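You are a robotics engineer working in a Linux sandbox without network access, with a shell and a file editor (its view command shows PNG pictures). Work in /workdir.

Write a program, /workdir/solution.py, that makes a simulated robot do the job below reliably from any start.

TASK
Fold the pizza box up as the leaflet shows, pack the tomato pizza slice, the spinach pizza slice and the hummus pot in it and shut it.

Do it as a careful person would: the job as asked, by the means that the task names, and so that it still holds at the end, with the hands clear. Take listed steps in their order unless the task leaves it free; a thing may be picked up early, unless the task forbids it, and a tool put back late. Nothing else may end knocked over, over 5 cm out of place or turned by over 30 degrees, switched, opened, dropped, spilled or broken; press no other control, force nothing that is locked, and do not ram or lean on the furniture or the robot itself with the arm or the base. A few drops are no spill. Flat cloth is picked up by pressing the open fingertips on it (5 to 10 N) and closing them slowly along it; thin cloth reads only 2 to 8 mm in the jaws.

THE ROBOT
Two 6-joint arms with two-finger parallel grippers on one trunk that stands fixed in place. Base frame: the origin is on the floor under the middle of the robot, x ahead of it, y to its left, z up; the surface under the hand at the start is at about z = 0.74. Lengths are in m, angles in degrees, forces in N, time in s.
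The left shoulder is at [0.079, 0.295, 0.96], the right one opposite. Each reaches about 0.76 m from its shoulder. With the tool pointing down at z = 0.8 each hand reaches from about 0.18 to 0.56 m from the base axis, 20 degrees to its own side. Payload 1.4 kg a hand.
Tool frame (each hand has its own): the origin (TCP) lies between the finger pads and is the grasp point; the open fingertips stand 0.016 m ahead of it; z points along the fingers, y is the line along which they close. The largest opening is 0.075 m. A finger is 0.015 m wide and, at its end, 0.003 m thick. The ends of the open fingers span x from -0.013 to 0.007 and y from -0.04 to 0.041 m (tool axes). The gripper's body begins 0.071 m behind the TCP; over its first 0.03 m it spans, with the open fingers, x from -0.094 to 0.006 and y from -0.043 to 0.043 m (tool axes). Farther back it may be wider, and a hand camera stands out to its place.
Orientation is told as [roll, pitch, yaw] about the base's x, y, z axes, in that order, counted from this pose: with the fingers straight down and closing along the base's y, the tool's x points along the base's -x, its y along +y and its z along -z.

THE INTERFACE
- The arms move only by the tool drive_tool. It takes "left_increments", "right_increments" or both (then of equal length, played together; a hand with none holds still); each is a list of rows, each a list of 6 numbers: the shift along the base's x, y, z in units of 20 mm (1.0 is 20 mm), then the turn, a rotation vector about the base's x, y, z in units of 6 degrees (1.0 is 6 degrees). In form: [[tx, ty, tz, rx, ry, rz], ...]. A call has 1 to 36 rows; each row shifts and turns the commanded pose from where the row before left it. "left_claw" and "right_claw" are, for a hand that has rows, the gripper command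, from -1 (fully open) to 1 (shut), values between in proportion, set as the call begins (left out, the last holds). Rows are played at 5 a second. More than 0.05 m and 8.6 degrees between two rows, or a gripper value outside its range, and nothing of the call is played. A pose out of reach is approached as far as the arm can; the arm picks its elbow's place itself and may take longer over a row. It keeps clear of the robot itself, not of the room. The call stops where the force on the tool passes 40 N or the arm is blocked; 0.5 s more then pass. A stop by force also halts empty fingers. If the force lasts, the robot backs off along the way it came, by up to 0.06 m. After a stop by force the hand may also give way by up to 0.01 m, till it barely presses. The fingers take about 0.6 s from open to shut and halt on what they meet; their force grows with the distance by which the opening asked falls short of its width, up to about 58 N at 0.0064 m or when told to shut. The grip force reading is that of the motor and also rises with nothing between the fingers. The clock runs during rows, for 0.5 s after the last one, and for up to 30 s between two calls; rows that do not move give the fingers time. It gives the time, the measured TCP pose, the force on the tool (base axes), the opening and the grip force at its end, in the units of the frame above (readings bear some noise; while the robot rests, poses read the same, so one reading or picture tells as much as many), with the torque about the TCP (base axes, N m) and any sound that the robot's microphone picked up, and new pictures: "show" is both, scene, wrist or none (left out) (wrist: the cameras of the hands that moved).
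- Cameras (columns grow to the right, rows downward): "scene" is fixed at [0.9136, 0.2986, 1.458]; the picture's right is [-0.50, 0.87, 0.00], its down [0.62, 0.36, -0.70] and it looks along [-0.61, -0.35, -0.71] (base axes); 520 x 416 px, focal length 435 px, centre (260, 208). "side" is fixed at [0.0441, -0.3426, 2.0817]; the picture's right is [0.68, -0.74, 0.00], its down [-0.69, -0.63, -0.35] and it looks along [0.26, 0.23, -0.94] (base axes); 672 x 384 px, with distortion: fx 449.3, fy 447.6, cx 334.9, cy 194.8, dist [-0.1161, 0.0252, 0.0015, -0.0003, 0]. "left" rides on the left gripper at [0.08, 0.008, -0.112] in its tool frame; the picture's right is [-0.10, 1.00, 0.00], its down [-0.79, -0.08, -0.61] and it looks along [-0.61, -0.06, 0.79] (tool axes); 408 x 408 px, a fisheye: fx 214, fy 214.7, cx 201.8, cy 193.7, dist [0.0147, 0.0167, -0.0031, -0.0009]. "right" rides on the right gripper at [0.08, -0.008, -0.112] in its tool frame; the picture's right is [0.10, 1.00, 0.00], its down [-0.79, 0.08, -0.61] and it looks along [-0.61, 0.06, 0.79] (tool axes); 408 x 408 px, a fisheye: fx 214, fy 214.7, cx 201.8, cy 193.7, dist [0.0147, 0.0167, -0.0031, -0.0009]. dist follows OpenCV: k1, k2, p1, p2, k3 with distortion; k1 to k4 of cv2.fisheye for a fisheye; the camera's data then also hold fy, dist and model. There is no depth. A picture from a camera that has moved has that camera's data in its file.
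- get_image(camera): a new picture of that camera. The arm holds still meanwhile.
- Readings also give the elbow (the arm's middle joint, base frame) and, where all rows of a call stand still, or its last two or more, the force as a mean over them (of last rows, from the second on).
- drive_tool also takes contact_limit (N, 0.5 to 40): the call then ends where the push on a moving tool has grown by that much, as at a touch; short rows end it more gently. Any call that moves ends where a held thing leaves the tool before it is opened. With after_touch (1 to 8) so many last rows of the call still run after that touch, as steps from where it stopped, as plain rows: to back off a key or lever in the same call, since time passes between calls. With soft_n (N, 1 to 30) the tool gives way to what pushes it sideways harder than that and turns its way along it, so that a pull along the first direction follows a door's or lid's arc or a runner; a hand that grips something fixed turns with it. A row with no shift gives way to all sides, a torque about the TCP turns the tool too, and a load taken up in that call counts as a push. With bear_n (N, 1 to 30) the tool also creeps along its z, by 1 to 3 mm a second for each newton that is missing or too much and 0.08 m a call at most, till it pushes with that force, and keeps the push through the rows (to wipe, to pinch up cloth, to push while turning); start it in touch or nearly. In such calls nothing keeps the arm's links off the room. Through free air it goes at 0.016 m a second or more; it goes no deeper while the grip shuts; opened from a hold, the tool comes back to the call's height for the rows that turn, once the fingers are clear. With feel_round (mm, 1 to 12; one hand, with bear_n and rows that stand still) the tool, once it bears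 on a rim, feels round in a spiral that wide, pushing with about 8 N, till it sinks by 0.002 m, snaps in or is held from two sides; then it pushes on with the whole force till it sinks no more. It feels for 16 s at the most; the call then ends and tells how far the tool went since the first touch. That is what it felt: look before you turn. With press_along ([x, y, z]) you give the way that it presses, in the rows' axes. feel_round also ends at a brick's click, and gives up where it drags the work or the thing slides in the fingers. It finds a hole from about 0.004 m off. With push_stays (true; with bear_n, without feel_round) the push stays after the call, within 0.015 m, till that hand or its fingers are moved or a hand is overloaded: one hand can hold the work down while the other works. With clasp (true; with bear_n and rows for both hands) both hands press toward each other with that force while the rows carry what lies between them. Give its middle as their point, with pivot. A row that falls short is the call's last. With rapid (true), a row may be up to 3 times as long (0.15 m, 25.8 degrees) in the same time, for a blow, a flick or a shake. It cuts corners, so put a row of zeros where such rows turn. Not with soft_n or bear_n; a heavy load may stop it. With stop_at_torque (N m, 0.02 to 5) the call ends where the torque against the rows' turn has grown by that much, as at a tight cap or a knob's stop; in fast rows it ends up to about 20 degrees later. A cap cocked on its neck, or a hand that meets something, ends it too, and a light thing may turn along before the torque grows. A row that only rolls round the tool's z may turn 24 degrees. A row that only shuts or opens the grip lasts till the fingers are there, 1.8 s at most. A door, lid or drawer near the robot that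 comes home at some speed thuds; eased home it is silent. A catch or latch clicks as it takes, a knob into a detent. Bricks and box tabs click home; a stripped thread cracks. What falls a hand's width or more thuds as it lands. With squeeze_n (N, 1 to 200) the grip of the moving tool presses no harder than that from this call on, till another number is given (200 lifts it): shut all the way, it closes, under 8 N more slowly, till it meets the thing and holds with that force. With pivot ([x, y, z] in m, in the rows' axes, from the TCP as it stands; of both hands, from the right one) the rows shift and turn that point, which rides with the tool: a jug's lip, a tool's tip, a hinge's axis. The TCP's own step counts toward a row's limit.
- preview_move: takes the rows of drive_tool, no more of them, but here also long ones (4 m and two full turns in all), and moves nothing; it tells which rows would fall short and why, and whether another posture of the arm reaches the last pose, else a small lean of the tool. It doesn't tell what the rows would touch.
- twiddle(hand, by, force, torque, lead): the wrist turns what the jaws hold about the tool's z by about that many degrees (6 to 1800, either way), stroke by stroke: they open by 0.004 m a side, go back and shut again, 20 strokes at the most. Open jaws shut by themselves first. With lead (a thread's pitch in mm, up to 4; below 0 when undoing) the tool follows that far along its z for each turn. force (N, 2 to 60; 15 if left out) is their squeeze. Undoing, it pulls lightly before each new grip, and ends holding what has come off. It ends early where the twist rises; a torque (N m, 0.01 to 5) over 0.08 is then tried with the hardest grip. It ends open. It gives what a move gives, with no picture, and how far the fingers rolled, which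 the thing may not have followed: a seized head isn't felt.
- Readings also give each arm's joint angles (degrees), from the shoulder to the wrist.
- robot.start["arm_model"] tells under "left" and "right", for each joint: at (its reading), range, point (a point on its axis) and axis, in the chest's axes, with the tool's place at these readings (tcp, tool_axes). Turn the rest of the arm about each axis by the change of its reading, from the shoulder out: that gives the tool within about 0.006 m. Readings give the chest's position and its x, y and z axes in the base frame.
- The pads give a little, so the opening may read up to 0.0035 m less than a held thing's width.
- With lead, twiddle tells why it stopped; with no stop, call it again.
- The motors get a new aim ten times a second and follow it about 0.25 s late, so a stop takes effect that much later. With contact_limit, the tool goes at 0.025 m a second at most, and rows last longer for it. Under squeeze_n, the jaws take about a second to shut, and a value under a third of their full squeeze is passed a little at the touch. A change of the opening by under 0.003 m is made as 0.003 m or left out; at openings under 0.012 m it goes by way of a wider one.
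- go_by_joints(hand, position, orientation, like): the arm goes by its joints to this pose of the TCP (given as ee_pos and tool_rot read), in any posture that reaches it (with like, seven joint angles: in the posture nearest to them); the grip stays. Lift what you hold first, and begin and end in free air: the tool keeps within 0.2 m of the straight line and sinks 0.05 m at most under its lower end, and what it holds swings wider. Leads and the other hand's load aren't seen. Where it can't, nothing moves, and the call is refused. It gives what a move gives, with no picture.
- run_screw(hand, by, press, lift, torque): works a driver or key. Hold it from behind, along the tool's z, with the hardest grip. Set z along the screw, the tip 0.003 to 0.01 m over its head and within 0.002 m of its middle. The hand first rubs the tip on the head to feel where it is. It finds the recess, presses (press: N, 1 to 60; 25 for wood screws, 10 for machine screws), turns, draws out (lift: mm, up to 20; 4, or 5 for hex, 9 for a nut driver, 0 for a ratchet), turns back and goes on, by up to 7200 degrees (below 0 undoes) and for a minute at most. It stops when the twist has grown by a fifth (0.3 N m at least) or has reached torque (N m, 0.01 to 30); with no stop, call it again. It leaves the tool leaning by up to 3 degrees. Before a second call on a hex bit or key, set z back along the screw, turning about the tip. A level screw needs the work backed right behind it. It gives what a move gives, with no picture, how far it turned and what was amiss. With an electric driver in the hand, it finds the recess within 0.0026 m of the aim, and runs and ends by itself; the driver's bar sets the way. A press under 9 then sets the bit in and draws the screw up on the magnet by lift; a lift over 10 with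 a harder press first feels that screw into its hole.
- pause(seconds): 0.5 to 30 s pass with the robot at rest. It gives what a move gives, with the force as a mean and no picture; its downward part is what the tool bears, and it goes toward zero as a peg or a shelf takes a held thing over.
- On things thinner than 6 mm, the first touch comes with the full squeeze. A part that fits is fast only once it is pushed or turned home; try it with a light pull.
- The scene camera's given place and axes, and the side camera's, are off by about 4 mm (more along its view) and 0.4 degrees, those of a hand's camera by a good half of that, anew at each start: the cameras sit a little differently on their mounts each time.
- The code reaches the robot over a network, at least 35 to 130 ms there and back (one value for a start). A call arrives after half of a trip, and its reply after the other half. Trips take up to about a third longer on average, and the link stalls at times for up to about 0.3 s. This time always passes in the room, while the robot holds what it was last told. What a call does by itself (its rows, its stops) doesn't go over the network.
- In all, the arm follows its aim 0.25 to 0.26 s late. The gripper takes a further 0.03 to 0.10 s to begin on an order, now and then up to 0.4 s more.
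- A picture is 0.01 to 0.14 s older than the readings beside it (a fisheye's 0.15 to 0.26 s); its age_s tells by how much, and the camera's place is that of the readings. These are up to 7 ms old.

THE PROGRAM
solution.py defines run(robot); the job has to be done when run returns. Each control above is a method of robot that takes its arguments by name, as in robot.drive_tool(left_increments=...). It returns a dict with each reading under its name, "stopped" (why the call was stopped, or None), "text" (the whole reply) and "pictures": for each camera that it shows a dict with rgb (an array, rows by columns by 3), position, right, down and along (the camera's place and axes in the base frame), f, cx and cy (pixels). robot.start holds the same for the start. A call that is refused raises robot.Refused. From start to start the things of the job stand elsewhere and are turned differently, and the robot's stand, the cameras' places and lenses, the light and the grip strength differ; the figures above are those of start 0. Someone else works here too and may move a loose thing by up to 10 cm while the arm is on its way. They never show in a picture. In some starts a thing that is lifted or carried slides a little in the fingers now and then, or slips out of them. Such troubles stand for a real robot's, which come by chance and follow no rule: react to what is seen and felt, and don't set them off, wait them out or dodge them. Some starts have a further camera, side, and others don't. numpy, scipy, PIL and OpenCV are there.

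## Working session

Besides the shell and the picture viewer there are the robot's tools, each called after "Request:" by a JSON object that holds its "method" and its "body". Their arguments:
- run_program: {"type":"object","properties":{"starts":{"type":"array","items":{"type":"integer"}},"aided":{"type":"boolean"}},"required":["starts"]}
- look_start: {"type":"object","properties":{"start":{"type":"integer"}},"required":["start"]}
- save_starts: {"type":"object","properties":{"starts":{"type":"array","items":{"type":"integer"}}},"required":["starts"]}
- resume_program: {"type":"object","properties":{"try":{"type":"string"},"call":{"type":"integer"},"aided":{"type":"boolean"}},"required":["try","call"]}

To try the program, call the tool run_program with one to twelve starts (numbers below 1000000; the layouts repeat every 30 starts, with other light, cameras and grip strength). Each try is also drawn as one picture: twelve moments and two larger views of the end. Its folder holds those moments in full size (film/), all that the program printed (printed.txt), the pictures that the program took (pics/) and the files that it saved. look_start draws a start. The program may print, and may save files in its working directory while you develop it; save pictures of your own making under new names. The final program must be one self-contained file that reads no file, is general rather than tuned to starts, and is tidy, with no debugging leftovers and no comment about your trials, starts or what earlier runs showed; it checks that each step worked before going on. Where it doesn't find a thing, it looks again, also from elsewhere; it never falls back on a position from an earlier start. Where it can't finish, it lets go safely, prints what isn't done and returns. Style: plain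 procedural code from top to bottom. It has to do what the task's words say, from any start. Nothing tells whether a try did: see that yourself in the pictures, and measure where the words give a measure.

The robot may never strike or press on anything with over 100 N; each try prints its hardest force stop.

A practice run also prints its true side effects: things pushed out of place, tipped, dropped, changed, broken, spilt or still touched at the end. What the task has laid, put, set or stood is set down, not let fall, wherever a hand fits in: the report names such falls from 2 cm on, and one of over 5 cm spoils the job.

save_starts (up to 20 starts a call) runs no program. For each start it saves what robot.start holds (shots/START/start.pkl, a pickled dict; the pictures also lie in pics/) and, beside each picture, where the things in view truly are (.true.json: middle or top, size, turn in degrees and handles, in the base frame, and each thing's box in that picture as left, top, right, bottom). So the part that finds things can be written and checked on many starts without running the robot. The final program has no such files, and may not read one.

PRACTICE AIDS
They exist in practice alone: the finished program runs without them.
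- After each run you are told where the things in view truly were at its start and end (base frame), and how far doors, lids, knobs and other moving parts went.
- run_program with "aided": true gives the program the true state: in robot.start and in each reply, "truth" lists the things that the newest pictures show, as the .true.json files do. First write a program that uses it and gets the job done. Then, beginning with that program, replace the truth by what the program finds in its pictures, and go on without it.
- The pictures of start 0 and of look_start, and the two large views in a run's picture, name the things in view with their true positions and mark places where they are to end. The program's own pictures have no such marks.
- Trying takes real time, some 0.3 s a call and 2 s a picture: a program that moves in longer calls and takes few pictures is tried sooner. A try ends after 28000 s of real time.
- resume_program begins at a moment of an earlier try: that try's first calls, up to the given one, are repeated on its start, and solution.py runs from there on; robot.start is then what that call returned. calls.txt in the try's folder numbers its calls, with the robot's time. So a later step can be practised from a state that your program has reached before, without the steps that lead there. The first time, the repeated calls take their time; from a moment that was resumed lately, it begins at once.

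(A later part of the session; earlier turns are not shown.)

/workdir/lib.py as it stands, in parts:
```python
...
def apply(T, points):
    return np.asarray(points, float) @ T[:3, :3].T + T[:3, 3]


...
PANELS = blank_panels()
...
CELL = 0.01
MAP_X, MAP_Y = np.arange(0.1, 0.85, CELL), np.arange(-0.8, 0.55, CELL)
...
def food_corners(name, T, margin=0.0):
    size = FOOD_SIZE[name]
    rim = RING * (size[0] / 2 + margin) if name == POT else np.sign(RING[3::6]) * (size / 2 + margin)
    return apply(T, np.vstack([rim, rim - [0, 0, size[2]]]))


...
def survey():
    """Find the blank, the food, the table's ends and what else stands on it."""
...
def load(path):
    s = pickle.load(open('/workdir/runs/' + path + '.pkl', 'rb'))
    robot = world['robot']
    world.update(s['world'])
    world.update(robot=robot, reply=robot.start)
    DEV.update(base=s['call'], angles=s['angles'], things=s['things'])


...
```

```bash
cd /workdir; for d in $(ls -d runs/* | tail -3); do echo "== $d"; cat $d/out.txt; done
```

```text
== runs/066_start0
> survey 
 look#0 left 0.74 corr [-0. -2.  2.] box [0.342, -0.09] -11 err [ 1. -6.] -0.2  
 look#1 left 0.79 corr [ 1.  3. -1.] box [0.342, -0.09] -11 err [ 1. -7.] -0.2  
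saved 01_survey at call 10 t 12.3
box [0.342, -0.09] -11 err [ 1. -7.] -0.2 edge 0.18 wall -0.534 [(0.89), (0.93)]
tomato pizza slice [-2.  -5.2] 2
spinach pizza slice [-1.7 -5.9] 0
hummus pot [ 1. -5.] 301
NOTE right hand out of reach, approached as far as the arm can: row 6 (row 6: joint 4 at its end (1 is at the shoulder); short by 0.017 m and 0.0 degrees)
[0.5309, -0.2393, 0.9767] [ 289.6 -239.7  972.4]
[0.3244, -0.2442, 0.9746]
NOTE right hand out of reach, approached as far as the arm can: row 5 (row 5: the arm would meet the robot's body; short by 0.02 m and 0.0 degrees)
[0.1325, -0.2361, 0.9774]
end: call 13 t 36.2 real 46 s cpu 21 s
== runs/066_start1
> survey 
 look#0 left 0.79 corr [1. 0. 0.] box [0.458, -0.256] -16 err [14.  2.] -0.2  
 look#1 left 0.80 corr [ 2. -4. -4.] box [0.458, -0.256] -16 err [14.  4.] -0.6  
saved 01_survey at call 10 t 13.0
box [0.458, -0.256] -16 err [14.  4.] -0.6 edge 0.242 wall -0.582 [(0.86), (0.95)]
tomato pizza slice [11.8  0.3] 1
spinach pizza slice [19.2  1.8] 0
hummus pot [10.8 -5. ] 253
end: call 10 t 13.0 real 42 s cpu 22 s
== runs/066_start2
> survey 
 look#0 left 0.72 corr [-0. -1.  0.] box [0.433, -0.16] 18 err [ 1. -4.] -0.5  
 look#1 left 0.76 corr [ 1.  1. -3.] box [0.433, -0.16] 18 err [ 1. -4.] -0.5  
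saved 01_survey at call 10 t 13.0
box [0.433, -0.16] 18 err [ 1. -4.] -0.5 edge 0.28 wall -0.682 [(0.9), (0.94)]
tomato pizza slice [ 3.  -2.5] 0
spinach pizza slice [ 0.7 -1.2] 359
hummus pot [ 2.5 -2.5] 179
end: call 10 t 13.0 real 36 s cpu 20 s
```

```bash
cd /workdir; cat > tmp/hmap.py <<'EOF'
import sys; sys.path.insert(0,'/workdir')
from lib import *
import lib, glob
def topview(w,extra=None):
    H=w['heights']; S=5
    im=cv2.resize(cv2.applyColorMap((np.clip(H/0.1,0,1)*255).astype(np.uint8),cv2.COLORMAP_VIRIDIS),None,fx=S,fy=S,interpolation=cv2.INTER_NEAREST)
    px=lambda P: np.c_[((P[:,1]-MAP_Y[0])/CELL+.5)*S,((P[:,0]-MAP_X[0])/CELL+.5)*S].astype(np.int32)
    for B,c in [(w['box'],(255,255,255))]+(extra or []):
        for _,_,_,o in PANELS.values(): cv2.polylines(im,[px(apply(B,np.c_[o,o[:,0]*0]))],True,c,1)
    for n,T in w['food'].items():
        P=food_corners(n,T); cv2.polylines(im,[px(P[:len(P)//2])],True,(0,0,255),1)
    cv2.polylines(im,[px(np.array([[0.85,w['wall']],[w['near edge'],w['wall']],[w['near edge'],0.55]]))],False,(0,255,255),1)
    return im
if __name__=='__main__':
    ims=[]
    for d in sys.argv[1:]:
        s=pickle.load(open(d+'/survey.pkl','rb'))
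        ims.append(np.hstack([topview(s['world'])]+[cv2.resize(v['picture']['rgb'][...,::-1],(375*v['picture']['rgb'].shape[1]//v['picture']['rgb'].shape[0],375)) for v in (s['views'][0],s['views'][-1])]))
    cv2.imwrite('/workdir/tmp/a.png',np.vstack(ims))
EOF
python3 tmp/hmap.py runs/066_start*
```

```text
(no output)
```

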